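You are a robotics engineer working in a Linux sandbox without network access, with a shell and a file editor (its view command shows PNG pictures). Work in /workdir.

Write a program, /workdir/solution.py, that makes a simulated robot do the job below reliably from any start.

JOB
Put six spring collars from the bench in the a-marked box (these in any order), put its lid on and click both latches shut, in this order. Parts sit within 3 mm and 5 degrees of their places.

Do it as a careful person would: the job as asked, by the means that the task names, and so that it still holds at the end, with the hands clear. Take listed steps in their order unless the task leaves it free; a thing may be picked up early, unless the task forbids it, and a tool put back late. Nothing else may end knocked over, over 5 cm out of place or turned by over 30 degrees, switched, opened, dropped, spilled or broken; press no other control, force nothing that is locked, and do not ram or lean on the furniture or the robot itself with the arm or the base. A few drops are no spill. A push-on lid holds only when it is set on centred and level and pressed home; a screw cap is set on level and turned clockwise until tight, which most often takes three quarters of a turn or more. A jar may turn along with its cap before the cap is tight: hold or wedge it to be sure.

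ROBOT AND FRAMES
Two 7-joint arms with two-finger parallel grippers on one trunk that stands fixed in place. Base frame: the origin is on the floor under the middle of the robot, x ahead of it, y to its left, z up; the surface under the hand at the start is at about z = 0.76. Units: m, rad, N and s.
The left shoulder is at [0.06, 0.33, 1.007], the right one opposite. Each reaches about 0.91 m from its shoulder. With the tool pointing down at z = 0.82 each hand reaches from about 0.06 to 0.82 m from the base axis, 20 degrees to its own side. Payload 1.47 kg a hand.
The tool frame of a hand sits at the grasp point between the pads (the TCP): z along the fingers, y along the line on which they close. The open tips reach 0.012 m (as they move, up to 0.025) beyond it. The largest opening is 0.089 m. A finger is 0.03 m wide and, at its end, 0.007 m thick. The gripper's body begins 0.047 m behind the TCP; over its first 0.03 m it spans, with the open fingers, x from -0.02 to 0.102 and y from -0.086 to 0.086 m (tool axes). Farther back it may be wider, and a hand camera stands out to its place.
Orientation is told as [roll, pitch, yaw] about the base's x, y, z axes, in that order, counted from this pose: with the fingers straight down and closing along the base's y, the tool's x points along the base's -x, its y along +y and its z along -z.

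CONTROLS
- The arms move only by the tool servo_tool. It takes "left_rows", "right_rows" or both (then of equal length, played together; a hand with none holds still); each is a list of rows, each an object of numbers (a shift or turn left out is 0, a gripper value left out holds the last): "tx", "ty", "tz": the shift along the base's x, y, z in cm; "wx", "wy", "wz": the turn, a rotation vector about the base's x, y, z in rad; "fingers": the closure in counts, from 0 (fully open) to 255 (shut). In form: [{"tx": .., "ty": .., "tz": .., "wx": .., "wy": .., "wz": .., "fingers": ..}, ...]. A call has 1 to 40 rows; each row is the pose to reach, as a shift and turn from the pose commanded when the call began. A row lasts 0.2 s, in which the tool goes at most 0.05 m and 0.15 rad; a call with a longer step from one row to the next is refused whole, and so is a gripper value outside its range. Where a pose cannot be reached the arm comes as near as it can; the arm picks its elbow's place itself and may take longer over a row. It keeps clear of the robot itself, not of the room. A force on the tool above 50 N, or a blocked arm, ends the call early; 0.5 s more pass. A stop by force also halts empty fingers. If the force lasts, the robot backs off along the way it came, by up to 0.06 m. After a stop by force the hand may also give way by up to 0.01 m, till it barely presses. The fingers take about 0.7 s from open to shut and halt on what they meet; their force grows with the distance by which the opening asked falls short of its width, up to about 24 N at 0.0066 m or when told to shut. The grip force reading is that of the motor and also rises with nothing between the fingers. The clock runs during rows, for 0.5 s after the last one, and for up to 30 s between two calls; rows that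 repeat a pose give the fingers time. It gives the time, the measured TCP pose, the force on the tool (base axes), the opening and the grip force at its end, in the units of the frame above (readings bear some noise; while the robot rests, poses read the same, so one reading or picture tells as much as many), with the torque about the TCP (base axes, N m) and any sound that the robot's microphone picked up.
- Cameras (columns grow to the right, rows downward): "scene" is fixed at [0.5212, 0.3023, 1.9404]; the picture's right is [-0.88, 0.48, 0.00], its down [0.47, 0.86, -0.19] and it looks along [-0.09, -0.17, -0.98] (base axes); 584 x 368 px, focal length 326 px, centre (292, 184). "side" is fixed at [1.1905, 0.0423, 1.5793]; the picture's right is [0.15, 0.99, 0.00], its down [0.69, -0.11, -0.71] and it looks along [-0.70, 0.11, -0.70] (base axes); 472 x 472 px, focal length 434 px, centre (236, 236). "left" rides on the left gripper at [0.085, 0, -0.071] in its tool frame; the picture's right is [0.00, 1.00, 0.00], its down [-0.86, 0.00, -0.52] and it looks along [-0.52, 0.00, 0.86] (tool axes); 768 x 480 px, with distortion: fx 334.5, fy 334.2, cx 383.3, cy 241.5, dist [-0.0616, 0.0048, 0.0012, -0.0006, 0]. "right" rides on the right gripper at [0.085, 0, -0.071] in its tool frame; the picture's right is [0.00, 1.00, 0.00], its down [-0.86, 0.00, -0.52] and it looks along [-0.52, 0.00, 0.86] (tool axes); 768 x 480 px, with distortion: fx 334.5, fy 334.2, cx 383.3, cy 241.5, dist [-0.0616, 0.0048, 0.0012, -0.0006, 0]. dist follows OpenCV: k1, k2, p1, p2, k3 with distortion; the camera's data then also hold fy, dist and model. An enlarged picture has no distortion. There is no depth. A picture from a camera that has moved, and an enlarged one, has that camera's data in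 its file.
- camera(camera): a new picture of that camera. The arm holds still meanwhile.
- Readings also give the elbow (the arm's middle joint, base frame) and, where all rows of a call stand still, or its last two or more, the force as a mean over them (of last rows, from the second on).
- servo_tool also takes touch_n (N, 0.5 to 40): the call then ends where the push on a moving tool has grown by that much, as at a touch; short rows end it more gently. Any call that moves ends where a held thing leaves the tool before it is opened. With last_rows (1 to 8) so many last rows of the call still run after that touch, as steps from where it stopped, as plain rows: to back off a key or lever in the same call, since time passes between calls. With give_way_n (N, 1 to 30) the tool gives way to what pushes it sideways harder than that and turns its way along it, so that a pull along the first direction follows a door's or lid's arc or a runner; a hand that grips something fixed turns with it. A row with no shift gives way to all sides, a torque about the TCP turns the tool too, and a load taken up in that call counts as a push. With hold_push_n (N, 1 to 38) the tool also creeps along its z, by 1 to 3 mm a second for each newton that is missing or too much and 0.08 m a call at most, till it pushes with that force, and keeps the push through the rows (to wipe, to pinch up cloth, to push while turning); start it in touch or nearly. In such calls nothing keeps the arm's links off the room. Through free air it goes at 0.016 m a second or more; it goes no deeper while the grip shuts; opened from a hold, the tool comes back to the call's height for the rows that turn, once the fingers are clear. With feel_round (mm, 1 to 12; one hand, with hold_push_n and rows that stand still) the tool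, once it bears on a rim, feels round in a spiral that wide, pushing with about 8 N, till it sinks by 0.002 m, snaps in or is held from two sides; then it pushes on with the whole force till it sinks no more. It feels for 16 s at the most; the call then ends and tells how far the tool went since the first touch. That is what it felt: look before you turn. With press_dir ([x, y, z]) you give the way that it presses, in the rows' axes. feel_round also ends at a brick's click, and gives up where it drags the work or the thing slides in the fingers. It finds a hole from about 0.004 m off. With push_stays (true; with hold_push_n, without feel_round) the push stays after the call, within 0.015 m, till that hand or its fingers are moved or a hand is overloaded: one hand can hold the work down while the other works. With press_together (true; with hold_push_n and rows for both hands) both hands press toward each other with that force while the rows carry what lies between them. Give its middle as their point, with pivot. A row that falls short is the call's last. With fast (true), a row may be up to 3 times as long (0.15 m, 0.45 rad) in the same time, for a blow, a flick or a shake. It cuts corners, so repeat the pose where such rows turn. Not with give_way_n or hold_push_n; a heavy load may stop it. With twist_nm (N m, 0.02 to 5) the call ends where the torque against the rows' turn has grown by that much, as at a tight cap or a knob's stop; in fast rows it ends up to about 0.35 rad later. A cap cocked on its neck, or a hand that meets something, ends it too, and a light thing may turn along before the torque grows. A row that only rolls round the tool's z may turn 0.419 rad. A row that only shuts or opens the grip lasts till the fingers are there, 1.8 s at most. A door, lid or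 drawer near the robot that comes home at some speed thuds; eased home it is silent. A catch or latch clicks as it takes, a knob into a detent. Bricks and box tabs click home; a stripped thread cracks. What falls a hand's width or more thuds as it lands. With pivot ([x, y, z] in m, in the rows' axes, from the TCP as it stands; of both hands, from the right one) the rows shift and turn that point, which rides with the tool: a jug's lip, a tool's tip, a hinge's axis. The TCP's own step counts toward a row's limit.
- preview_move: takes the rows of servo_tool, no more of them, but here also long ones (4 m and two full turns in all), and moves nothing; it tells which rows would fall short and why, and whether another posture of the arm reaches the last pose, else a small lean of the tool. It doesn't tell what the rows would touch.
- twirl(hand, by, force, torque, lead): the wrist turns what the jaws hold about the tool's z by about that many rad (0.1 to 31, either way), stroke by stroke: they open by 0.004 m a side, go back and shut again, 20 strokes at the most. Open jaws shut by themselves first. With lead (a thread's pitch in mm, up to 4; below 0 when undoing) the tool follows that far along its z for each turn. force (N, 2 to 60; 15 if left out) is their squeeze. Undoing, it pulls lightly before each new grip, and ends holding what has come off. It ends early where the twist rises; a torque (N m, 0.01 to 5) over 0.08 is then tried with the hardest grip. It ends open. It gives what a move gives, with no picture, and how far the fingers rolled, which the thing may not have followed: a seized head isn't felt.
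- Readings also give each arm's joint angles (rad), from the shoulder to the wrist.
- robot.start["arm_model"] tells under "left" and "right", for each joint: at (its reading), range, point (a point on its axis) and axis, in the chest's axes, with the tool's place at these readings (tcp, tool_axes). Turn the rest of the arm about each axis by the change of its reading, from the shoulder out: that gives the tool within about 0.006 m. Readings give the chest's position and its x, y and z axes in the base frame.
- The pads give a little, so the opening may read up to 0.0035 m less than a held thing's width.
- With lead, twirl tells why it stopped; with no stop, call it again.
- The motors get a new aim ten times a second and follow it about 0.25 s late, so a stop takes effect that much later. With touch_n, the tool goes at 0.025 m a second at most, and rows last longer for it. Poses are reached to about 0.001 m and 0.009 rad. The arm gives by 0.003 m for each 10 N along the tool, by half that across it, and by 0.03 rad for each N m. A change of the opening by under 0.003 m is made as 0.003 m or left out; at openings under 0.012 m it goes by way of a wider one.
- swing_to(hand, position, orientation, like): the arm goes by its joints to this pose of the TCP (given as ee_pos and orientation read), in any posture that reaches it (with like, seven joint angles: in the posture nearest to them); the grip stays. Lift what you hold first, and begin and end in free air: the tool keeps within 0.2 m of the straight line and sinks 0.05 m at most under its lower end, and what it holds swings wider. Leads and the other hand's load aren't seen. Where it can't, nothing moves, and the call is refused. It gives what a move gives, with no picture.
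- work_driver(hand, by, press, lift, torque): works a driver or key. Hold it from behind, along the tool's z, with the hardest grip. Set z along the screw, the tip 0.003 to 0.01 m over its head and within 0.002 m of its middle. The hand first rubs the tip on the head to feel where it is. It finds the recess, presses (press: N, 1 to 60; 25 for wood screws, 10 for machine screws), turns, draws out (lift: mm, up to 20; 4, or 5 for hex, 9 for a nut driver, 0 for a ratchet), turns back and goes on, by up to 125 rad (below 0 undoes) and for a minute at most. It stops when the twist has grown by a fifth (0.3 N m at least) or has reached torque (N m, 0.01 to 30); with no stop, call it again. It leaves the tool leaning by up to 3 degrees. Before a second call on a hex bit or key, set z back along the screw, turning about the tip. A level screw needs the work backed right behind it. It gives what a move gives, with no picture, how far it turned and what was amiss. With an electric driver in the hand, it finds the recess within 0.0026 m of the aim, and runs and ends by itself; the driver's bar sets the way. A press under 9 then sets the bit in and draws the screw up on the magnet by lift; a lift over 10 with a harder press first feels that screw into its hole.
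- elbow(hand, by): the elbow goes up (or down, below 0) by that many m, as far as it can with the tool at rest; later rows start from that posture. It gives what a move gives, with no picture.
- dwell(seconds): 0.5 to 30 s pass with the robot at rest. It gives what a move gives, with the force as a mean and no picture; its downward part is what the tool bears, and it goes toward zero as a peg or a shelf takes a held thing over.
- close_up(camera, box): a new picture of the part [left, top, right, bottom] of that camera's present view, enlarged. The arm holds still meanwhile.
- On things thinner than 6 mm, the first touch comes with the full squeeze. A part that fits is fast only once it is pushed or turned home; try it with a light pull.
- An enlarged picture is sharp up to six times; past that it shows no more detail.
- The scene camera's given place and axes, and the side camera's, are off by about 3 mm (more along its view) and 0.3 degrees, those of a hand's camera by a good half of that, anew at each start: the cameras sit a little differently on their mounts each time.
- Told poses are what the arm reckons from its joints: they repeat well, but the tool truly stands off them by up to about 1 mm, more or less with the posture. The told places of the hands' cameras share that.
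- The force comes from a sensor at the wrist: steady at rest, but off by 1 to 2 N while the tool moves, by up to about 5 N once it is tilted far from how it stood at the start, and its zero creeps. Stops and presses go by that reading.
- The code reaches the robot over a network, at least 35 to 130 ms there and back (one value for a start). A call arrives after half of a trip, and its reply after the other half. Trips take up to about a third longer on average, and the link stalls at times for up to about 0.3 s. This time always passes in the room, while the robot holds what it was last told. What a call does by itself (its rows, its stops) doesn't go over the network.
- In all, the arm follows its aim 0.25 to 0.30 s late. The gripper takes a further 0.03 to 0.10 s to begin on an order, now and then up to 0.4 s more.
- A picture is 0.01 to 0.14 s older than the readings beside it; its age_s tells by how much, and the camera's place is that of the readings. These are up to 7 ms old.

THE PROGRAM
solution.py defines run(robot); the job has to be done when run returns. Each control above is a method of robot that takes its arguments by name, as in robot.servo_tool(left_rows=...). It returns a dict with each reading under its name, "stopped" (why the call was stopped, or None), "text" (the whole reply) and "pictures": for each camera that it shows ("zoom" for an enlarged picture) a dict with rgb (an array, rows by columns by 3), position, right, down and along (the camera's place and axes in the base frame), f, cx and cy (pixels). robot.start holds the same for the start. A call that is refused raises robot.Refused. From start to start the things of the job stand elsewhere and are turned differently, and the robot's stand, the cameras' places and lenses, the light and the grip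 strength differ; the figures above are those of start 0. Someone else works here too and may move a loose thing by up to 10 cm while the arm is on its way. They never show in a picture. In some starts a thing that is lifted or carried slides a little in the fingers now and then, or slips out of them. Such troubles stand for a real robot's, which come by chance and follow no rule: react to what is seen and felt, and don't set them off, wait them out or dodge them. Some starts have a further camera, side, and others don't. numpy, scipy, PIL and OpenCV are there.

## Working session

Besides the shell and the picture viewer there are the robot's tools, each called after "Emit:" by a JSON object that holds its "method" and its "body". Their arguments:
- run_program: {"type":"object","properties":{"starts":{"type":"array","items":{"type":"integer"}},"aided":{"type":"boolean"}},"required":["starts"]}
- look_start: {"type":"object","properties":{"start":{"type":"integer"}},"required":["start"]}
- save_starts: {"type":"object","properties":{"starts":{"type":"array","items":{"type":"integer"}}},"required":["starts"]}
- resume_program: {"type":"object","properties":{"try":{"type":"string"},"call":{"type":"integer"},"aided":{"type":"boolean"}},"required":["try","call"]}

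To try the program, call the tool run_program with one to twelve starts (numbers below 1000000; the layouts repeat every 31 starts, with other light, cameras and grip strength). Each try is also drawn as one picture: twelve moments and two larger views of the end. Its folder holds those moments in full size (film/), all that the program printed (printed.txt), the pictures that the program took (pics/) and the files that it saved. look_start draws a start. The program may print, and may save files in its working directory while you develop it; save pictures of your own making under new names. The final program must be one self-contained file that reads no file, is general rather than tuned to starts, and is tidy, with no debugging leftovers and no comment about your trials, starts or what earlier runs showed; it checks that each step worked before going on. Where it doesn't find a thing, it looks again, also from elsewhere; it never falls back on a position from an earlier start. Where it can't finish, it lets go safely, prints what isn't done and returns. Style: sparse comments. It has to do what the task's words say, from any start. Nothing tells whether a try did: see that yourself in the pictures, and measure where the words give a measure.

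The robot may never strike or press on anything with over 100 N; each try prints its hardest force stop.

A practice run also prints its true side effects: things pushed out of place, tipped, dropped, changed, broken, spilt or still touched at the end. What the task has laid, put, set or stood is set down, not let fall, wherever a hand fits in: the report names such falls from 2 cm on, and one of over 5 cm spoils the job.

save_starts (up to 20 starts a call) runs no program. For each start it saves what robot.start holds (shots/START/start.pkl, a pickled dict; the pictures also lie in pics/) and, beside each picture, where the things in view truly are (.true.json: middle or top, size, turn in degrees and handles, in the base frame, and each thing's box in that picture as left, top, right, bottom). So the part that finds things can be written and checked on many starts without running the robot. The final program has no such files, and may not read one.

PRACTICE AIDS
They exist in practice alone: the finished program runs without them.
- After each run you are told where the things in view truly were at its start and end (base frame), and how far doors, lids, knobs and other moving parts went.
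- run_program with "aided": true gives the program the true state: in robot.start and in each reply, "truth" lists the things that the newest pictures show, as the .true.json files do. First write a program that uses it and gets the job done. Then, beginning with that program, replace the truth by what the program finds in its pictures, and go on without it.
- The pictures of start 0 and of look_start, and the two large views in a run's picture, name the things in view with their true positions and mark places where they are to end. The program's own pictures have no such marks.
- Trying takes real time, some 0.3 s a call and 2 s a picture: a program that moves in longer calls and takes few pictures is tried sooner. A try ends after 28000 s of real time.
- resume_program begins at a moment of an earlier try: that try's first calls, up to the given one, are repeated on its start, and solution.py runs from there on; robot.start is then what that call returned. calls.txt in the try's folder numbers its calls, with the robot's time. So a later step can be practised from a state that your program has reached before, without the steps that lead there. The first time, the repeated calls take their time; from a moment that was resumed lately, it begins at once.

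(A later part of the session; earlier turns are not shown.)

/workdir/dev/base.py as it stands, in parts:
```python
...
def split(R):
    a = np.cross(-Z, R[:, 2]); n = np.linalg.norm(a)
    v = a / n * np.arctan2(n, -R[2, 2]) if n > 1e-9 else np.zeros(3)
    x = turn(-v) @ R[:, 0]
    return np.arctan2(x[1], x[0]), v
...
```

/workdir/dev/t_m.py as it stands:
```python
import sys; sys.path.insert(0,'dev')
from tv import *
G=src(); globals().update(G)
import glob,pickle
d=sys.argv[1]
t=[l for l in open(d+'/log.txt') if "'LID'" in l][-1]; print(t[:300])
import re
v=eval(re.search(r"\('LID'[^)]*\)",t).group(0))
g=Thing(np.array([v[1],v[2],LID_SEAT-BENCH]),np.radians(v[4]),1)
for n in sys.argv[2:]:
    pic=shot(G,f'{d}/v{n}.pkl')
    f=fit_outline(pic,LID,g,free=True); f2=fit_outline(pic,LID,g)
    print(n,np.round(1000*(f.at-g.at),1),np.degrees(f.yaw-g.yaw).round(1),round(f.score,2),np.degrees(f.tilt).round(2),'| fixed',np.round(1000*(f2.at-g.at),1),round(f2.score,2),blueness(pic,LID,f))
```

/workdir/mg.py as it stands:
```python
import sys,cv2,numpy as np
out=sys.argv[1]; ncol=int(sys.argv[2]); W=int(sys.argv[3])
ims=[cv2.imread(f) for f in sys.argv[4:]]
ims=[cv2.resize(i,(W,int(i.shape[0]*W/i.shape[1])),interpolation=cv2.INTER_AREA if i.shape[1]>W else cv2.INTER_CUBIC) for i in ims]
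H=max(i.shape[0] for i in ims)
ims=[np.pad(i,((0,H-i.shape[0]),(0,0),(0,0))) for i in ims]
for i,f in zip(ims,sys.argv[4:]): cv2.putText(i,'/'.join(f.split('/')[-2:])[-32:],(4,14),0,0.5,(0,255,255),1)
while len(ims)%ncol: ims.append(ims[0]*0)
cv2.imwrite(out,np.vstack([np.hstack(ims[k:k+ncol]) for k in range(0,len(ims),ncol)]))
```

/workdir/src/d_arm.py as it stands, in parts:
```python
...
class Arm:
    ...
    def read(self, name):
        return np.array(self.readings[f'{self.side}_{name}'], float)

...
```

```bash
cd /workdir && sed -i "s/pic=shot(G,f'{d}\/v{n}.pkl')/pic=shot(G,f'{d}\/v{n}.pkl')[0]/" dev/t_m.py && python dev/t_m.py runs/039_start50 186 190 203 207 223 227 231 235 280 284 287 291 294 298; python mg.py /tmp/a.png 2 700 runs/039_start50/v223.png runs/039_start50/v227.png
```

```text
      truth ('LID', 0.535, 0.288, 0.934, -35.0, 0) ('rear', 12.9)

186 [-2.9 -2.1  2.4] 0.5 1.0 [-0.26  0.33  0.  ] | fixed [-3.4 -2.1  0. ] 1.0 0.12549763426798016
190 [-2.8  1.2  2.4] 0.7 1.0 [ 0.27  0.1  -0.  ] | fixed [-3.1  1.6  0. ] 1.0 0.12355034604333244
203 [-0.4 -3.3  2.5] 0.0 1.0 [-0.22  0.35  0.  ] | fixed [-1.  -3.4  0. ] 1.0 0.12781532707650292
207 [-0.3 -0.3  2.6] 0.2 1.0 [ 0.27  0.06 -0.  ] | fixed [-0.6 -0.   0. ] 1.0 0.12293955292644929
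223 [  8.1 -12.3 -11.5] 6.4 0.73 [13.45 -0.33  0.  ] | fixed [-1.3  3.   0. ] 0.76 0.1285878013797788
227 [-11.3   4.  -10.2] -4.9 0.73 [  5.34 -10.29   0.  ] | fixed [1.9 1.3 0. ] 0.84 0.11673712102678598
231 [-10.8   3.2 -11.1] -4.9 0.71 [  5.97 -11.02   0.  ] | fixed [1.8 1.4 0. ] 0.78 0.11953390341137621
235 [  9.8 -12.7 -12.2] 6.7 0.75 [13.72  0.21 -0.  ] | fixed [-1.8  2.9  0. ] 0.82 0.12644776542125558
280 [  7.  -11.5 -10.7] 6.0 0.71 [12.65 -0.47  0.  ] | fixed [-1.5  3.1  0. ] 0.76 0.12718707590354478
284 [-15.5   7.1 -13.2] -6.8 0.8 [  5.35 -13.36   0.  ] | fixed [1.8 1.4 0. ] 0.83 0.11752677419620117
287 [-4.6 -3.8  1. ] -1.6 0.74 [ 3.12 -4.05  0.  ] | fixed [1.8 1.5 0. ] 0.77 0.12054222182320609
291 [  9.9 -12.2 -11.5] 6.6 0.77 [13.07  0.39 -0.  ] | fixed [-1.8  2.8  0. ] 0.81 0.1265613348749486
294 [0.9 4.6 0.8] -0.1 0.83 [-0.59  0.67  0.  ] | fixed [1.8 4.8 0. ] 0.8 0.13308109379401298
298 [-14.2   6.3 -11.7] -6.2 0.81 [  4.89 -12.04   0.  ] | fixed [2.  1.4 0. ] 0.84 0.11505622370099777
```

View /tmp/a.png

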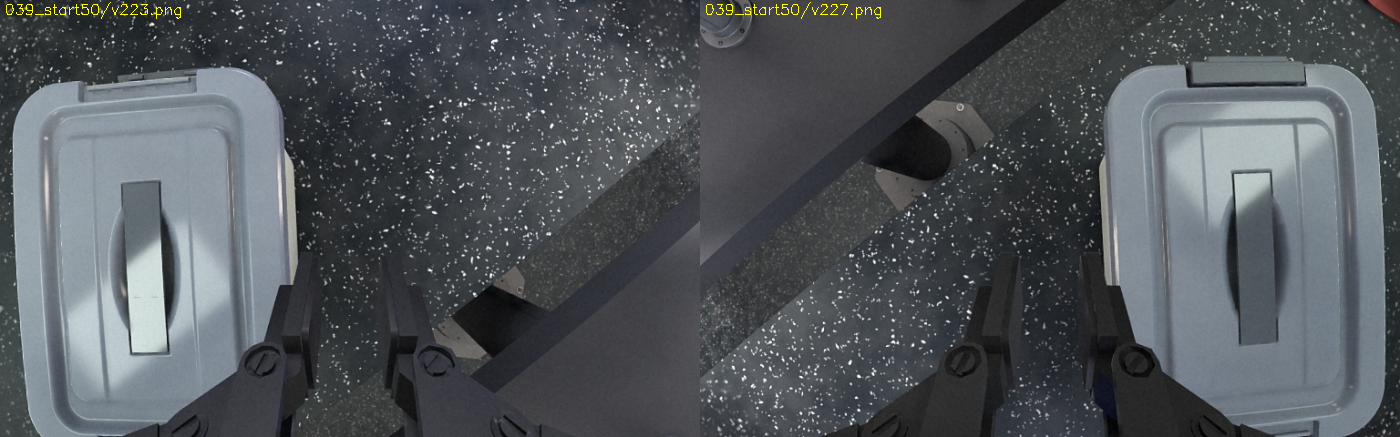

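```bash
cd /workdir && grep -h "lid level" runs/03[789]_*/log.txt | tr '\n' ';'; echo; for s in 45 34 39; do echo == $s; grep -n -B7 -A3 "lid level" runs/039_start$s/log.txt | cut -c1-190 | sed 's/q [-0-9. ]*ez//' | head -60; done
```

```text
 ## lid level ##   ## [ 0.6053 -0.3689 11.5   ] ##   ## [ 1. -1. -1.] ##   ## [ 0.09 -0.08  0.  ]; ## lid level pressed ##   ## [ 0.8053 -0.2689 -2.1   ] ##   ## [-0.3  0.2  8.3] ##   ## [ 0.04  0.17 -0.07]; ## lid level ##   ## [ 0.7563 -0.442  -1.6   ] ##   ## [ 0.  -0.4  0.2] ##   ## [-0.04  0.03 -0.01]; ## lid level pressed ##   ## [ 1.1563 -0.442  -2.1   ] ##   ## [-0.4 -0.3  8.3] ##   ## [-0.12  0.12  0.06]; ## lid level ##   ## [0.9327 0.4896 3.4   ] ##   ## [ 1.2  0.2 -1.2] ##   ## [-0.02 -0.06 -0.1 ]; ## lid level pressed ##   ## [ 0.9327  0.4896 -2.6   ] ##   ## [-0.8  0.5  9. ] ##   ## [ 0.    0.14 -0.11]; ## lid level -1.8 -1.9; ## lid level -1.9 -2.4; ## lid level 7.5 -2.0; ## lid level 6.3 -2.9; ## lid level 4.2 -2.1; ## lid level -1.4 -1.9; ## lid level 1.7 -2.1; ## lid level 7.0 2.1; ## lid level 6.4 -1.4; ## lid level -1.0 -1.7; ## lid level 7.3 2.4; ## lid level 6.1 -2.0; ## lid level 7.6 -1.2; ## lid level 7.4 2.5; ## lid level 6.9 2.7; ## lid level 5.4 2.2; ## lid level 6.3 2.5; ## lid level 4.2 -2.3; ## lid level 3.5 -2.7; ## lid level 7.5 -2.0; ## lid level -1.7 -2.5; ## lid level 0.0 -2.1; ## lid level 3.1 -2.6;
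== 45
180-      truth ('LID', 0.575, 0.226, 0.961, 81.0, 1)
181-164 293.4 carry_lid<put_lid_on l 1 [0.5765, 0.2298, 1.0013] F [0.0, -0.2, -0.6] gap 0.0269  1.29   
182-      truth ('LID', 0.576, 0.227, 0.968, 81.0, 0)
183-165 296.6 touch<put_lid_on l 17 [0.5771, 0.2302, 0.9679] F [-0.3, 0.7, 0.0] gap 0.0269  1.28 TOUCH  
184-      truth ('LID', 0.577, 0.227, 0.942, 81.0, 1)
185-166 298.2 press<put_lid_on l 5 [0.5772, 0.2315, 0.963] F [-0.4, 2.7, 7.1] gap 0.0269  1.28   
186-      truth ('LID', 0.577, 0.229, 0.938, 81.0, 2)
187: ## lid level 7.4 2.5
188- ## the lid did not drop into its seat; trying again
189-167 299.4 rise<let_go l 3 [0.5762, 0.23, 0.992] F [-0.2, -0.1, -1.0] gap 0.0269  1.28   
190-      truth ('LID', 0.576, 0.227, 0.958, 81.0, 1)
--
287-      truth ('LID', 0.575, 0.226, 0.961, 80.0, 1)
288-268 443.2 carry_lid<put_lid_on l 1 [0.576, 0.2294, 1.0002] F [-0.2, 0.2, -0.8] gap 0.0269  1.29   
289-      truth ('LID', 0.576, 0.226, 0.967, 81.0, 0)
290-269 446.5 touch<put_lid_on l 16 [0.5768, 0.2301, 0.9674] F [0.1, 0.5, -0.1] gap 0.0269  1.28 TOUCH  
291-      truth ('LID', 0.576, 0.227, 0.942, 81.0, 1)
292-270 448.1 press<put_lid_on l 5 [0.5772, 0.2305, 0.9632] F [-2.6, 2.7, 8.7] gap 0.0269  1.28   
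293-      truth ('LID', 0.577, 0.228, 0.938, 81.0, 2)
294: ## lid level 6.9 2.7
295- ## the lid did not drop into its seat; trying again
296-271 449.3 rise<let_go l 3 [0.5762, 0.2294, 0.992] F [-0.2, 0.3, -0.8] gap 0.0269  1.29   
297-      truth ('LID', 0.576, 0.227, 0.958, 81.0, 1)
--
332-309 505.7 carry_lid<put_lid_on l 26 [0.5755, 0.2289, 0.9939] F [0.0, -0.1, -0.4] gap 0.0269  1.29   
333-      truth ('LID', 0.575, 0.226, 0.961, 81.0, 0)
334-310 506.5 carry_lid<put_lid_on l 1 [0.5769, 0.23, 0.9998] F [0.0, 0.2, -0.6] gap 0.0269  1.29   
335-      truth ('LID', 0.576, 0.227, 0.967, 81.0, 1)
336-311 509.8 touch<put_lid_on l 16 [0.5771, 0.2301, 0.9659] F [0.2, 0.7, 0.0] gap 0.0269  1.28 TOUCH  
337-      truth ('LID', 0.577, 0.228, 0.939, 81.0, 1)
338-312 511.4 press<put_lid_on l 5 [0.5775, 0.2301, 0.9627] F [-4.3, 2.7, 9.1] gap 0.0269  1.28   
339: ## lid level 5.4 2.2
340- ## the lid did not drop into its seat; trying again
341-313 512.6 rise<let_go l 3 [0.5768, 0.2295, 0.9915] F [-0.1, -0.1, -0.7] gap 0.0269  1.29   
342-      truth ('LID', 0.577, 0.227, 0.958, 81.0, 1)
--
378-      truth ('LID', 0.574, 0.226, 0.961, 80.0, 0)
379-352 571.2 carry_lid<put_lid_on l 1 [0.5773, 0.2303, 0.9997] F [0.4, 0.0, -0.5] gap 0.0269  1.29   
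380-      truth ('LID', 0.577, 0.227, 0.966, 80.0, 0)
381-353 574.5 touch<put_lid_on l 16 [0.5768, 0.23, 0.9668] F [-0.2, 1.2, 0.2] gap 0.0269  1.29 TOUCH  
382-      truth ('LID', 0.576, 0.227, 0.941, 81.0, 1)
383-354 576.1 press<put_lid_on l 5 [0.5771, 0.2301, 0.963] F [-1.8, 3.0, 8.3] gap 0.0269  1.28   
384-      truth ('LID', 0.577, 0.227, 0.938, 81.0, 2)
385: ## lid level 6.3 2.5
386- ## the lid did not drop into its seat; trying again
387-355 577.3 rise<let_go l 3 [0.5762, 0.2298, 0.9914] F [0.2, 0.1, -0.4] gap 0.0269  1.29   
388-      truth ('LID', 0.576, 0.227, 0.958, 81.0, 1)
--
423-      truth ('LID', 0.575, 0.227, 0.962, 80.0, 0)
424-393 632.5 carry_lid<put_lid_on l 1 [0.5767, 0.2302, 0.9996] F [-0.3, 0.0, -0.5] gap 0.0269  1.26   
425-      truth ('LID', 0.576, 0.228, 0.967, 81.0, 0)
426-394 635.9 touch<put_lid_on l 16 [0.5763, 0.2299, 0.9647] F [-0.5, 1.8, 0.1] gap 0.0269  1.26 TOUCH  
427-      truth ('LID', 0.576, 0.228, 0.936, 81.0, 1)
428-395 637.5 press<put_lid_on l 5 [0.5773, 0.2303, 0.9582] F [-1.0, 3.7, 6.8] gap 0.0269  1.26   
429-      truth ('C', 0.582, 0.18, 0.795, 83.0, 1) ('LID', 0.577, 0.228, 0.933, 81.0, 0)
430: ## lid level 4.2 -2.3
431-396 639.4 grip<put_lid_on l 1 [0.5775, 0.2299, 0.9596] F [0.5, -0.2, 2.8] gap 0.0336  1.26   
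432-397 640.6 rise<put_lid_on l 3 [0.5765, 0.2288, 0.9912] F [-0.2, -0.1, 0.3] gap 0.034  1.26   
433-398 641.4 rise<put_lid_on l 1 [0.5775, 0.2296, 0.997] F [0.1, -0.1, 0.8] gap 0.034  1.26   
== 34
186-      truth ('LID', 0.506, 0.155, 0.961, 73.0, 1)
187-168 313.6 carry_lid<put_lid_on l 1 [0.508, 0.16, 1.0002] F [-0.2, -0.4, -1.6] gap 0.0266  1.30   
188-      truth ('LID', 0.508, 0.157, 0.967, 73.0, 0)
189-169 317.0 touch<put_lid_on l 16 [0.5081, 0.1606, 0.9675] F [0.1, 0.5, -1.0] gap 0.0266  1.30 TOUCH  
190-      truth ('LID', 0.507, 0.158, 0.942, 73.0, 0)
191-170 318.7 press<put_lid_on l 5 [0.5088, 0.1609, 0.9626] F [-1.7, 4.9, 8.5] gap 0.0266  1.30   
192-      truth ('LID', 0.508, 0.158, 0.938, 73.0, 2)
193: ## lid level 7.0 2.1
194- ## the lid did not drop into its seat; trying again
195-171 320.0 rise<let_go l 3 [0.5075, 0.1592, 0.9907] F [-0.4, -0.2, -1.7] gap 0.0266  1.30   
196-      truth ('LID', 0.507, 0.157, 0.957, 73.0, 1)
--
231-      truth ('LID', 0.506, 0.157, 0.961, 73.0, 1)
232-209 379.4 carry_lid<put_lid_on l 1 [0.5079, 0.1591, 0.9995] F [-0.5, -0.3, -1.8] gap 0.0266  1.19   
233-      truth ('LID', 0.507, 0.156, 0.967, 73.0, 1)
234-210 382.8 touch<put_lid_on l 16 [0.5084, 0.1606, 0.9669] F [-0.3, 0.4, -0.8] gap 0.0266  1.18 TOUCH  
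235-      truth ('LID', 0.508, 0.158, 0.941, 73.0, 1)
236-211 384.5 press<put_lid_on l 5 [0.5081, 0.1617, 0.9591] F [-1.2, 4.6, 3.5] gap 0.0266  1.18   
237-      truth ('LID', 0.507, 0.159, 0.934, 73.0, 0)
238: ## lid level 6.4 -1.4
239-212 386.4 grip<put_lid_on l 1 [0.5079, 0.1614, 0.9599] F [-0.7, -0.5, 1.8] gap 0.0337  1.18   
240-213 387.7 rise<put_lid_on l 3 [0.5082, 0.1598, 0.9946] F [-0.7, -0.3, -0.7] gap 0.034  1.19   
241-214 389.3 raise_elbow<way<go<look_down<measure<put_lid_on l 0 [0.508, 0.1598, 0.9938] F [-0.5, -0.3, -1.0] gap 0.034  1.29   
== 39
181-      truth ('LID', 0.517, 0.276, 0.961, 89.0, 0)
182-164 292.7 carry_lid<put_lid_on l 1 [0.519, 0.2794, 0.9998] F [0.1, 0.1, -1.3] gap 0.0269  1.30   
183-      truth ('LID', 0.519, 0.277, 0.966, 89.0, 0)
184-165 295.8 touch<put_lid_on l 16 [0.5185, 0.2805, 0.9678] F [1.2, 2.7, -0.5] gap 0.0269  1.30 TOUCH  
185-      truth ('LID', 0.518, 0.278, 0.942, 89.0, 1)
186-166 297.4 press<put_lid_on l 5 [0.519, 0.2805, 0.9629] F [-1.7, 3.5, 7.5] gap 0.0269  1.30   
187-      truth ('LID', 0.519, 0.278, 0.938, 89.0, 2)
188: ## lid level 7.3 2.4
189- ## the lid did not drop into its seat; trying again
190-167 298.8 rise<let_go l 3 [0.5178, 0.2786, 0.992] F [-0.2, 0.0, -1.0] gap 0.0269  1.30  ['heard: thud'] 
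191-      truth ('LID', 0.517, 0.276, 0.958, 89.0, 1)
--
224-203 346.0 grip<pick_lid<put_lid_on l 1 [0.4762, 0.5632, 0.793] F [-1.3, -1.8, 8.9] gap 0.0269  1.27   
225-204 351.8 carry_lid<put_lid_on l 26 [0.5167, 0.2788, 0.9955] F [-0.1, -0.1, -1.1] gap 0.0269  1.30   
226-      truth ('LID', 0.517, 0.276, 0.962, 89.0, 0)
227-205 354.8 touch<put_lid_on l 15 [0.5176, 0.2806, 0.9666] F [-1.3, 1.1, -1.4] gap 0.0269  1.30 TOUCH  
228-      truth ('LID', 0.518, 0.278, 0.936, 89.0, 1)
229-206 356.4 press<put_lid_on l 5 [0.5181, 0.281, 0.9585] F [-4.5, 3.9, 8.9] gap 0.0269  1.30   
230-      truth ('LID', 0.518, 0.278, 0.933, 89.0, 0)
231: ## lid level 6.1 -2.0
232-207 358.2 grip<put_lid_on l 1 [0.5183, 0.2807, 0.9606] F [0.0, -0.6, 2.1] gap 0.0328  1.30   
233-208 359.4 rise<put_lid_on l 3 [0.517, 0.2796, 0.9891] F [0.1, 0.0, -0.1] gap 0.0328  1.30   
234-209 360.2 rise<put_lid_on l 1 [0.5188, 0.2806, 0.9973] F [-0.1, 0.0, -0.3] gap 0.0328  1.30   
```

```bash
cd /workdir && cat > dev/t_seat.py <<'E'
import re,glob,sys,numpy as np
np.set_printoptions(precision=1,suppress=True)
for d in sorted(sum((glob.glob(p) for p in sys.argv[1:]),[])):
    L=open(d+'/log.txt').read().split('\n'); lid=box=None; pick=None
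    def upd(l):
        global lid,box
        for n in('LID','BOX'):
            m=re.search(r"\('%s'[^)]*\)"%n,l)
            if m:
                v=eval(m.group(0))
                if n=='LID': lid=v
                else: box=v
    def pos(l): return np.array(eval(re.search(r'\[[^\]]*\]',l).group(0)))
    def loc(v,yaw): a=np.radians(yaw); return 1000*np.array([v[0]*np.cos(a)+v[1]*np.sin(a),-v[0]*np.sin(a)+v[1]*np.cos(a)])
    for i,l in enumerate(L):
        upd(l)
        if 'grip<pick_lid' in l:
            if 'truth' in L[i+1]: upd(L[i+1])
            pick=(pos(l),lid)
        if 'touch<put_lid_on' in l:
            upd(L[i+1]); p=pos(l)
            lv=next(x for x in L[i:] if 'lid level' in x)
            F=re.search(r'F (\[[^\]]*\])',next(x for x in L[i:] if 'press<put_lid' in x)).group(1)
            print(d[5:],'pick hand-lid',loc(pick[0]-pick[1][1:4],pick[1][4]),pick[1][4],'| hand-lid',loc(p-lid[1:4],lid[4]),'hand-box',loc(p-box[1:4],lid[4]),'lid-box',loc(np.subtract(lid[1:4],box[1:4]),lid[4]),lid[4],box[4],'F',loc(np.array(eval(F))/1000,lid[4]),lv[13:30])
E
python dev/t_seat.py 'runs/03[789]_*'
```

```text
037_start15 pick hand-lid [ 3.  -0.1] 3.0 | hand-lid [2. 1.] hand-box [0.1 0.4] lid-box [-1.9 -0.6] -17.0 163.0 F [-0.3  0.1]  ##   ## [ 0.6053
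037_start16 pick hand-lid [ 2.5 -0.9] -8.0 | hand-lid [ 2.5 -0.1] hand-box [ 1.4 -1. ] lid-box [-1.1 -0.9] 6.0 -174.0 F [-0.4 -0.3]  ##   ## [ 0.7563
037_start25 pick hand-lid [-3.8 -0.8] -180.0 | hand-lid [-2.5  0.6] hand-box [-0.5  0.4] lid-box [ 2.  -0.2] -174.0 -174.0 F [ 0.7 -0.6]  ##   ## [0.9327 
038_start10 pick hand-lid [-2.5 -1. ] 177.0 | hand-lid [-2.7 -0.4] hand-box [-1.6 -1.3] lid-box [ 1.1 -0.9] -97.0 -97.0 F [-3.  -1.4]  -1.8 -1.9
038_start11 pick hand-lid [-2.3  0.8] 179.0 | hand-lid [-1.5  0. ] hand-box [-0.2  0.7] lid-box [1.2 0.7] 107.0 107.0 F [1.5 0.5]  -1.9 -2.4
038_start12 pick hand-lid [-2.9 -0.5] -180.0 | hand-lid [-1.9 -0.4] hand-box [ 0.9 -0.1] lid-box [2.8 0.2] 130.0 -50.0 F [-5.8 -0.4]  7.5 -2.0
038_start2 pick hand-lid [3.  0.2] -2.0 | hand-lid [2.6 0.1] hand-box [0.7 0.6] lid-box [-1.9  0.6] -74.0 -74.0 F [ 1.8 -3.8]  6.3 -2.9
038_start30 pick hand-lid [ 3.1 -0.2] -2.0 | hand-lid [2.7 0.1] hand-box [1.7 0.1] lid-box [-1. -0.] -1.0 179.0 F [2.6 0.8]  4.2 -2.1
038_start7 pick hand-lid [3.  0.3] -9.0 | hand-lid [ 1.9 -0.4] hand-box [ 0.5 -0.2] lid-box [-1.4  0.2] 55.0 55.0 F [-0.5  2.1]  -1.4 -1.9
038_start9 pick hand-lid [3.1 0.2] -8.0 | hand-lid [ 3.2 -0.2] hand-box [ 1. -0.] lid-box [-2.2  0.1] 67.0 67.0 F [2.5 3.6]  1.7 -2.1
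039_start34 pick hand-lid [2.7 0.4] -3.0 | hand-lid [ 2.8 -0.3] hand-box [0.6 0.1] lid-box [-2.2  0.4] 73.0 73.0 F [4.2 3.1]  7.0 2.1
039_start34 pick hand-lid [2.7 0. ] -3.0 | hand-lid [2.6 0.4] hand-box [ 0.7 -0.2] lid-box [-1.9 -0.6] 73.0 73.0 F [4.  2.5]  6.4 -1.4
039_start37 pick hand-lid [2.2 0.6] -3.0 | hand-lid [ 3.1 -0.5] hand-box [ 3.1 -0.5] lid-box [0. 0.] 77.0 77.0 F [-0.1  3.6]  -1.0 -1.7
039_start39 pick hand-lid [ 3.8 -0.2] 6.0 | hand-lid [ 2.5 -0.5] hand-box [ 0.5 -0.5] lid-box [-2. -0.] 89.0 89.0 F [3.5 1.8]  7.3 2.4
039_start39 pick hand-lid [ 4.2 -0.2] 6.0 | hand-lid [2.6 0.4] hand-box [0.6 0.4] lid-box [-2. -0.] 89.0 89.0 F [3.8 4.6]  6.1 -2.0
039_start4 pick hand-lid [ 5.6 -0.5] 15.0 | hand-lid [ 4.7 -0.1] hand-box [ 2.5 -0.1] lid-box [-2.2  0. ] -26.0 -26.0 F [0.5 0.3]  7.6 -1.2
039_start45 pick hand-lid [ 4.4 -0.7] 6.0 | hand-lid [3.2 0.4] hand-box [-0.6 -1.2] lid-box [-3.8 -1.6] 81.0 -99.0 F [2.6 0.8]  7.4 2.5
039_start45 pick hand-lid [ 4.4 -0.6] 6.0 | hand-lid [ 3.2 -0.3] hand-box [-0.8 -0.9] lid-box [-4.  -0.6] 81.0 -99.0 F [2.3 3. ]  6.9 2.7
039_start45 pick hand-lid [ 3.1 -0.7] 6.0 | hand-lid [2.1 0.2] hand-box [-0.7 -1.2] lid-box [-2.8 -1.5] 81.0 -99.0 F [2.  4.7]  5.4 2.2
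039_start45 pick hand-lid [ 4.1 -0.6] 6.0 | hand-lid [ 3.1 -0.3] hand-box [-0.9 -0.9] lid-box [-4.  -0.6] 81.0 -99.0 F [2.7 2.2]  6.3 2.5
039_start45 pick hand-lid [ 3.3 -0.2] 5.0 | hand-lid [1.9 0. ] hand-box [-1.  -0.5] lid-box [-3.  -0.5] 81.0 -99.0 F [3.5 1.6]  4.2 -2.3
039_start48 pick hand-lid [ 2.2 -0.5] 4.0 | hand-lid [2.4 0. ] hand-box [0.2 0.3] lid-box [-2.2  0.2] 32.0 32.0 F [1.1 3.2]  3.5 -2.7
039_start49 pick hand-lid [3.3 0.2] 0.0 | hand-lid [2.2 0.1] hand-box [ 0.8 -0.3] lid-box [-1.4 -0.3] -58.0 -58.0 F [2.7 0.1]  7.5 -2.0
039_start50 pick hand-lid [ 2.9 -1.4] -4.0 | hand-lid [ 1.1 -1.7] hand-box [ 0.3 -2.2] lid-box [-0.8 -0.6] -34.0 145.0 F [-1.5 -0.9]  -1.7 -2.5
039_start51 pick hand-lid [ 2.6 -0.1] 2.0 | hand-lid [ 1.4 -0.1] hand-box [-0.   0.2] lid-box [-1.4  0.3] 58.0 -122.0 F [1.4 2.2]  0.0 -2.1
039_start52 pick hand-lid [-4.  -0.4] 178.0 | hand-lid [-3.1 -0.4] hand-box [-1.8  0. ] lid-box [1.3 0.4] -153.0 -153.0 F [-1.3 -2.3]  3.1 -2.6
```

```bash
cd /workdir && for s in 45 34 52 4; do echo == $s; grep -n -m1 -B12 -A12 "touch<pick_lid" runs/039_start$s/log.txt | cut -c1-150 | sed 's/q [-0-9. ]*ez//' | grep -v "look_down" ; grep -m1 -o "('LID'[^)]*)" runs/039_start$s/log.txt; done
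```

```text
== 45
170-154 275.9 go<pick_lid<put_lid_on l 20 [0.6262, 0.5537, 0.8313] F [0.2, -0.1, 0.1] gap 0.0308  1.21   
171-155 276.8 pick_lid<put_lid_on l 2 [0.6265, 0.5537, 0.8049] F [0.4, -0.3, 0.0] gap 0.0308  1.20   
172:156 279.1 touch<pick_lid<put_lid_on l 14 [0.6264, 0.5542, 0.7951] F [0.1, 0.5, 0.7] gap 0.0308  1.19 TOUCH  
173-157 279.9 grip<pick_lid<put_lid_on l 1 [0.6266, 0.5541, 0.7954] F [0.1, 0.2, 0.5] gap 0.0308  1.19   
174-158 281.5 press<pick_lid<put_lid_on l 5 [0.6282, 0.5551, 0.7927] F [-0.8, -0.2, 8.3] gap 0.0313  1.19   
175-159 282.5 grip<pick_lid<put_lid_on l 1 [0.6283, 0.5547, 0.7931] F [-1.1, 0.3, 8.0] gap 0.0269  1.19   
176-160 283.9 grip<pick_lid<put_lid_on l 1 [0.6284, 0.5544, 0.794] F [0.2, -0.1, 2.0] gap 0.0304  1.19   
177-161 285.5 press<pick_lid<put_lid_on l 5 [0.6293, 0.5556, 0.7924] F [-1.7, -0.8, 8.9] gap 0.0313  1.19   
178-162 286.7 grip<pick_lid<put_lid_on l 1 [0.6294, 0.5548, 0.7927] F [-1.3, -1.4, 10.3] gap 0.0269  1.19   
179-163 292.5 carry_lid<put_lid_on l 26 [0.5758, 0.2296, 0.9938] F [-0.2, 0.1, -0.7] gap 0.0269  1.28   
180-      truth ('LID', 0.575, 0.226, 0.961, 81.0, 1)
181-164 293.4 carry_lid<put_lid_on l 1 [0.5765, 0.2298, 1.0013] F [0.0, -0.2, -0.6] gap 0.0269  1.29   
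182-      truth ('LID', 0.576, 0.227, 0.968, 81.0, 0)
183-165 296.6 touch<put_lid_on l 17 [0.5771, 0.2302, 0.9679] F [-0.3, 0.7, 0.0] gap 0.0269  1.28 TOUCH  
184-      truth ('LID', 0.577, 0.227, 0.942, 81.0, 1)
('LID', 0.625, 0.555, 0.768, 6.0, 0)
== 34
176-158 293.9 go<pick_lid<put_lid_on l 20 [0.5354, 0.4661, 0.8363] F [-0.7, -0.1, -0.5] gap 0.0307  1.27   
177-159 294.9 pick_lid<put_lid_on l 2 [0.536, 0.466, 0.8094] F [-0.2, -0.2, -0.6] gap 0.0307  1.26   
178:160 298.0 touch<pick_lid<put_lid_on l 14 [0.5364, 0.4674, 0.7955] F [0.0, -0.2, -0.9] gap 0.0307  1.25 TOUCH  
179-161 298.9 grip<pick_lid<put_lid_on l 1 [0.5363, 0.4674, 0.7955] F [-0.4, -0.2, -0.5] gap 0.0307  1.25   
180-162 300.6 press<pick_lid<put_lid_on l 5 [0.538, 0.4682, 0.7923] F [-0.9, -0.5, 9.5] gap 0.0314  1.25   
181-163 301.9 grip<pick_lid<put_lid_on l 1 [0.5381, 0.4671, 0.7928] F [-1.7, -0.3, 9.5] gap 0.0266  1.25   
182-164 303.9 grip<pick_lid<put_lid_on l 1 [0.5378, 0.4674, 0.7939] F [-0.5, -0.5, 1.2] gap 0.0303  1.25   
183-165 305.6 press<pick_lid<put_lid_on l 5 [0.5387, 0.4677, 0.7924] F [-2.0, -0.8, 8.4] gap 0.0311  1.25   
184-166 306.9 grip<pick_lid<put_lid_on l 1 [0.5387, 0.4673, 0.7929] F [-4.7, -2.0, 12.3] gap 0.0266  1.25   
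185-167 312.7 carry_lid<put_lid_on l 25 [0.5069, 0.1588, 0.9937] F [0.1, -0.4, -2.0] gap 0.0266  1.30   
186-      truth ('LID', 0.506, 0.155, 0.961, 73.0, 1)
187-168 313.6 carry_lid<put_lid_on l 1 [0.508, 0.16, 1.0002] F [-0.2, -0.4, -1.6] gap 0.0266  1.30   
188-      truth ('LID', 0.508, 0.157, 0.967, 73.0, 0)
189-169 317.0 touch<put_lid_on l 16 [0.5081, 0.1606, 0.9675] F [0.1, 0.5, -1.0] gap 0.0266  1.30 TOUCH  
190-      truth ('LID', 0.507, 0.158, 0.942, 73.0, 0)
('LID', 0.536, 0.467, 0.768, -3.0, 0)
== 52
146-131 255.7 go<pick_lid<put_lid_on l 21 [0.4925, 0.4185, 0.8388] F [0.5, 0.1, -0.2] gap 0.0307  1.29   
147-132 256.7 pick_lid<put_lid_on l 2 [0.492, 0.4183, 0.81] F [0.3, 0.0, -0.1] gap 0.0307  1.28   
148:133 260.0 touch<pick_lid<put_lid_on l 14 [0.4938, 0.4185, 0.7949] F [0.2, -0.5, 0.1] gap 0.0307  1.28 TOUCH  
149-134 260.8 grip<pick_lid<put_lid_on l 1 [0.4938, 0.4186, 0.795] F [0.1, -0.4, 0.2] gap 0.0307  1.28   
150-135 262.4 press<pick_lid<put_lid_on l 5 [0.4952, 0.418, 0.7922] F [-0.9, 0.1, 8.3] gap 0.0313  1.28   
151-136 263.7 grip<pick_lid<put_lid_on l 1 [0.4953, 0.4179, 0.7926] F [-1.7, -1.4, 10.9] gap 0.0267  1.28   
152-137 265.6 grip<pick_lid<put_lid_on l 1 [0.4951, 0.4181, 0.7936] F [0.3, 0.2, 2.4] gap 0.0304  1.28   
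153-138 267.2 press<pick_lid<put_lid_on l 5 [0.4962, 0.4188, 0.7921] F [-0.4, -0.1, 8.1] gap 0.0313  1.28   
154-139 268.4 grip<pick_lid<put_lid_on l 1 [0.496, 0.4183, 0.7926] F [-2.8, -0.7, 10.7] gap 0.0267  1.28   
155-140 273.7 carry_lid<put_lid_on l 19 [0.4939, 0.1099, 0.9954] F [0.6, 0.3, -1.4] gap 0.0267  1.30   
156-      truth ('LID', 0.491, 0.108, 0.963, -153.0, 0)
157-141 276.9 touch<put_lid_on l 15 [0.4956, 0.1098, 0.9636] F [3.2, 1.2, -1.0] gap 0.0267  1.30 TOUCH  
158-      truth ('LID', 0.493, 0.108, 0.935, -153.0, 0)
159-142 278.6 press<put_lid_on l 5 [0.4955, 0.1099, 0.9579] F [0.1, 2.6, 8.8] gap 0.0267  1.30   
160-      truth ('LID', 0.493, 0.108, 0.933, -153.0, 0)
('LID', 0.492, 0.418, 0.768, 178.0, 0)
== 4
149-134 262.6 go<pick_lid<put_lid_on l 22 [0.5504, 0.4424, 0.8348] F [0.2, 0.5, -0.4] gap 0.0312  1.27   
150-135 263.7 pick_lid<put_lid_on l 2 [0.5511, 0.4429, 0.8062] F [0.3, 0.2, -0.3] gap 0.0312  1.26   
151:136 266.3 touch<pick_lid<put_lid_on l 14 [0.5514, 0.443, 0.7956] F [-0.1, 0.9, -0.3] gap 0.0308  1.26 TOUCH  
152-137 267.1 grip<pick_lid<put_lid_on l 1 [0.5516, 0.4429, 0.7959] F [-0.1, 0.7, -0.2] gap 0.0308  1.26   
153-138 268.8 press<pick_lid<put_lid_on l 5 [0.5532, 0.4437, 0.7928] F [-1.8, 0.1, 8.7] gap 0.0316  1.26   
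154-139 269.9 grip<pick_lid<put_lid_on l 1 [0.5533, 0.4435, 0.7935] F [-0.4, 0.6, 10.6] gap 0.0268  1.26   
155-140 271.4 grip<pick_lid<put_lid_on l 1 [0.5535, 0.4433, 0.7941] F [-0.4, 0.4, 2.1] gap 0.0308  1.26   
156-141 273.0 press<pick_lid<put_lid_on l 5 [0.5544, 0.444, 0.7924] F [-2.9, -0.3, 10.1] gap 0.0316  1.26   
157-142 274.1 grip<pick_lid<put_lid_on l 1 [0.5545, 0.444, 0.7934] F [-4.3, -0.1, 13.2] gap 0.0268  1.26   
158-143 279.1 carry_lid<put_lid_on l 22 [0.543, 0.1032, 0.9935] F [0.3, 0.3, -1.5] gap 0.0268  1.28   
159-      truth ('LID', 0.539, 0.105, 0.959, -26.0, 0)
160-144 280.0 carry_lid<put_lid_on l 1 [0.545, 0.1048, 1.0] F [-0.2, 0.2, -1.7] gap 0.0268  1.28   
161-      truth ('LID', 0.541, 0.107, 0.966, -26.0, 0)
162-145 283.1 touch<put_lid_on l 16 [0.5452, 0.1038, 0.9681] F [0.8, 0.0, -0.6] gap 0.0268  1.28 TOUCH  
163-      truth ('LID', 0.541, 0.106, 0.942, -26.0, 0)
('LID', 0.549, 0.443, 0.768, 15.0, 0)
```

```bash
cd /workdir && cat dev/resume.py dev/r_lid.py dev/r_latch.py; grep -n "put_lid_on" runs/039_start45/log.txt | head -3 | cut -c1-160; grep -n "put_lid_on" runs/039_start34/log.txt | head -3| cut -c1-160; grep -n "flick<" runs/039_start50/log.txt | head -30| cut -c1-120
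```

```text
def resumed_job(robot):
    st = robot.start
    st['arm_model'] = {'left': {'point': [[0.06, 0.33, 0]]}, 'right': {'point': [[0.06, -0.33, 0]]}}
    pics = {}
    for cam in ('scene', 'side', 'left', 'right'):
        try: pics[cam] = robot.camera(camera=cam)['pictures'][cam]
        except robot.Refused: pass
    st['pictures'] = pics
    job = Job(robot)
    job.stacks = [3, 3]
    return job
def run(robot):
    job = resumed_job(robot)
    job.room.box = job.best_outline(job.first_pics, BOX)
    if job.room.box is None:
        for arm in (job.left, job.right):
            if arm.pose.p[2] < 1.05:
                arm.move(at_height(arm.pose, 1.05)); job.park(arm)
        job.room.box = job.best_outline(job.fixed_pictures(), BOX)
    job.use(job.left); job.measure_box(job.left)
    job.lid = job.best_outline(job.first_pics, LID)
    try:
        job.attempt(job.put_lid_on, 4)
    except Unfinished:
        print('Not done')
def run(robot):
    job = resumed_job(robot); job.working = job.left
    pic = job.first_pics[-2]
    lid = find_outline(pic, LID, Thing(flat(job.left.pose.p) + (LID_SEAT - BENCH) * UP, 0, 0), (0.15, 0.15), True)
    job.room.box = Thing(flat(lid.at), lid.yaw, 1); job.room.box_top = 0.941
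    try:
        job.shut_latches(); job.park(job.working)
    except Unfinished: print('Not done')
160:140 254.3 go<look_down<measure<put_lid_on l 15 [0.616, 0.5868, 0.8795] F [-0.6, 0.2, 1.7] gap 0.0221 q -0.9 0.7 0.4 1.4 0.3 1.2 -1.9 ez 1.20   
161:141 254.3 picture<look_down<measure<put_lid_on left
162:143 259.1 go<look_down<measure<put_lid_on l 20 [0.6382, 0.5324, 0.8814] F [0.5, 0.0, -0.7] gap 0.0221 q 0.0 0.6 -0.3 1.5 -0.1 1.1 1.1 ez 1.22   
166:144 271.3 go<look_down<measure<put_lid_on l 14 [0.529, 0.5031, 0.8798] F [0.5, -0.8, -0.2] gap 0.0218 q -0.3 0.3 -0.3 1.9 0.7 1.2 -2.2 ez 1.27   
167:145 271.3 picture<look_down<measure<put_lid_on left
168:147 276.4 go<look_down<measure<put_lid_on l 20 [0.5462, 0.447, 0.9121] F [-0.6, -0.1, -0.9] gap 0.0218 q 0.5 0.2 -0.6 2.0 -0.2 1.0 1.2 ez 1.28   
206:185 340.2 go<look_down<measure<measure_covered_box<flick<shut_latch<<lambda><shut_latches l 10 [0.5361, 0.3231, 1.04
207:186 340.2 picture<look_down<measure<measure_covered_box<flick<shut_latch<<lambda><shut_latches left
208:188 345.2 go<look_down<measure<measure_covered_box<flick<shut_latch<<lambda><shut_latches l 20 [0.5316, 0.2658, 1.04
209:189 347.1 go<look_down<measure<measure_covered_box<flick<shut_latch<<lambda><shut_latches l 6 [0.5282, 0.2511, 1.045
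210:190 347.1 picture<look_down<measure<measure_covered_box<flick<shut_latch<<lambda><shut_latches left
212:192 352.4 flick<shut_latch<<lambda><shut_latches l 21 [0.4179, 0.4388, 1.0066] F [0.4, 0.4, 0.4] gap 0.0 q 1.1 -1.5 
213:193 354.5 flick<shut_latch<<lambda><shut_latches l 7 [0.3961, 0.4752, 0.9775] F [0.2, 0.2, 0.0] gap 0.0 q 1.0 -1.7 -
214:194 354.5 picture<confirm_covered_box<flick<shut_latch<<lambda><shut_latches left
216:195 357.4 flick<shut_latch<<lambda><shut_latches l 10 [0.416, 0.4165, 0.8874] F [0.2, 0.7, 0.1] gap 0.0 q 1.0 -1.7 -
217:196 360.6 flick<shut_latch<<lambda><shut_latches l 12 [0.4065, 0.4241, 0.9316] F [-2.8, 2.2, 1.0] gap 0.0 q 1.0 -1.7
219:197 363.5 flick<shut_latch<<lambda><shut_latches l 6 [0.411, 0.4194, 0.901] F [0.2, 0.8, 0.2] gap 0.0 q 1.0 -1.7 -1.
220:198 366.2 flick<shut_latch<<lambda><shut_latches l 10 [0.4187, 0.4156, 0.9359] F [-2.7, 3.0, -0.9] gap 0.0 q 1.1 -1.
222:199 368.2 flick<shut_latch<<lambda><shut_latches l 2 [0.4013, 0.4273, 0.9799] F [0.2, 0.7, 0.2] gap 0.0 q 1.0 -1.6 -
244:218 399.5 raise_elbow<way<go<park<use<measure_covered_box<flick<shut_latch<<lambda><shut_latches l 0 [0.4264, 0.3625
245:220 402.1 go<park<use<measure_covered_box<flick<shut_latch<<lambda><shut_latches l 9 [0.3003, 0.5604, 1.1506] F [0.4
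246:222 407.1 go<look_down<measure<measure_covered_box<flick<shut_latch<<lambda><shut_latches r 20 [0.4424, 0.1759, 1.04
247:223 407.1 picture<look_down<measure<measure_covered_box<flick<shut_latch<<lambda><shut_latches right
248:225 412.4 go<look_down<measure<measure_covered_box<flick<shut_latch<<lambda><shut_latches r 20 [0.4502, 0.1707, 1.04
249:226 414.3 go<look_down<measure<measure_covered_box<flick<shut_latch<<lambda><shut_latches r 6 [0.4518, 0.168, 1.0451
250:227 414.3 picture<look_down<measure<measure_covered_box<flick<shut_latch<<lambda><shut_latches right
251:228 416.2 raise_elbow<way<go<look_down<measure<measure_covered_box<flick<shut_latch<<lambda><shut_latches r 0 [0.451
252:230 417.4 go<look_down<measure<measure_covered_box<flick<shut_latch<<lambda><shut_latches r 2 [0.4397, 0.172, 1.0556
253:231 417.4 picture<look_down<measure<measure_covered_box<flick<shut_latch<<lambda><shut_latches right
254:233 422.8 go<look_down<measure<measure_covered_box<flick<shut_latch<<lambda><shut_latches r 20 [0.434, 0.1773, 1.056
255:234 424.9 go<look_down<measure<measure_covered_box<flick<shut_latch<<lambda><shut_latches r 7 [0.4313, 0.1782, 1.055
256:235 424.9 picture<look_down<measure<measure_covered_box<flick<shut_latch<<lambda><shut_latches right
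257:237 426.6 go<look_down<measure<measure_covered_box<flick<shut_latch<<lambda><shut_latches r 2 [0.4487, 0.1648, 1.056
258:238 426.6 picture<look_down<measure<measure_covered_box<flick<shut_latch<<lambda><shut_latches right
259:240 431.8 go<look_down<measure<measure_covered_box<flick<shut_latch<<lambda><shut_latches r 20 [0.4558, 0.1599, 1.05
260:241 433.7 go<look_down<measure<measure_covered_box<flick<shut_latch<<lambda><shut_latches r 6 [0.4578, 0.1572, 1.056
```

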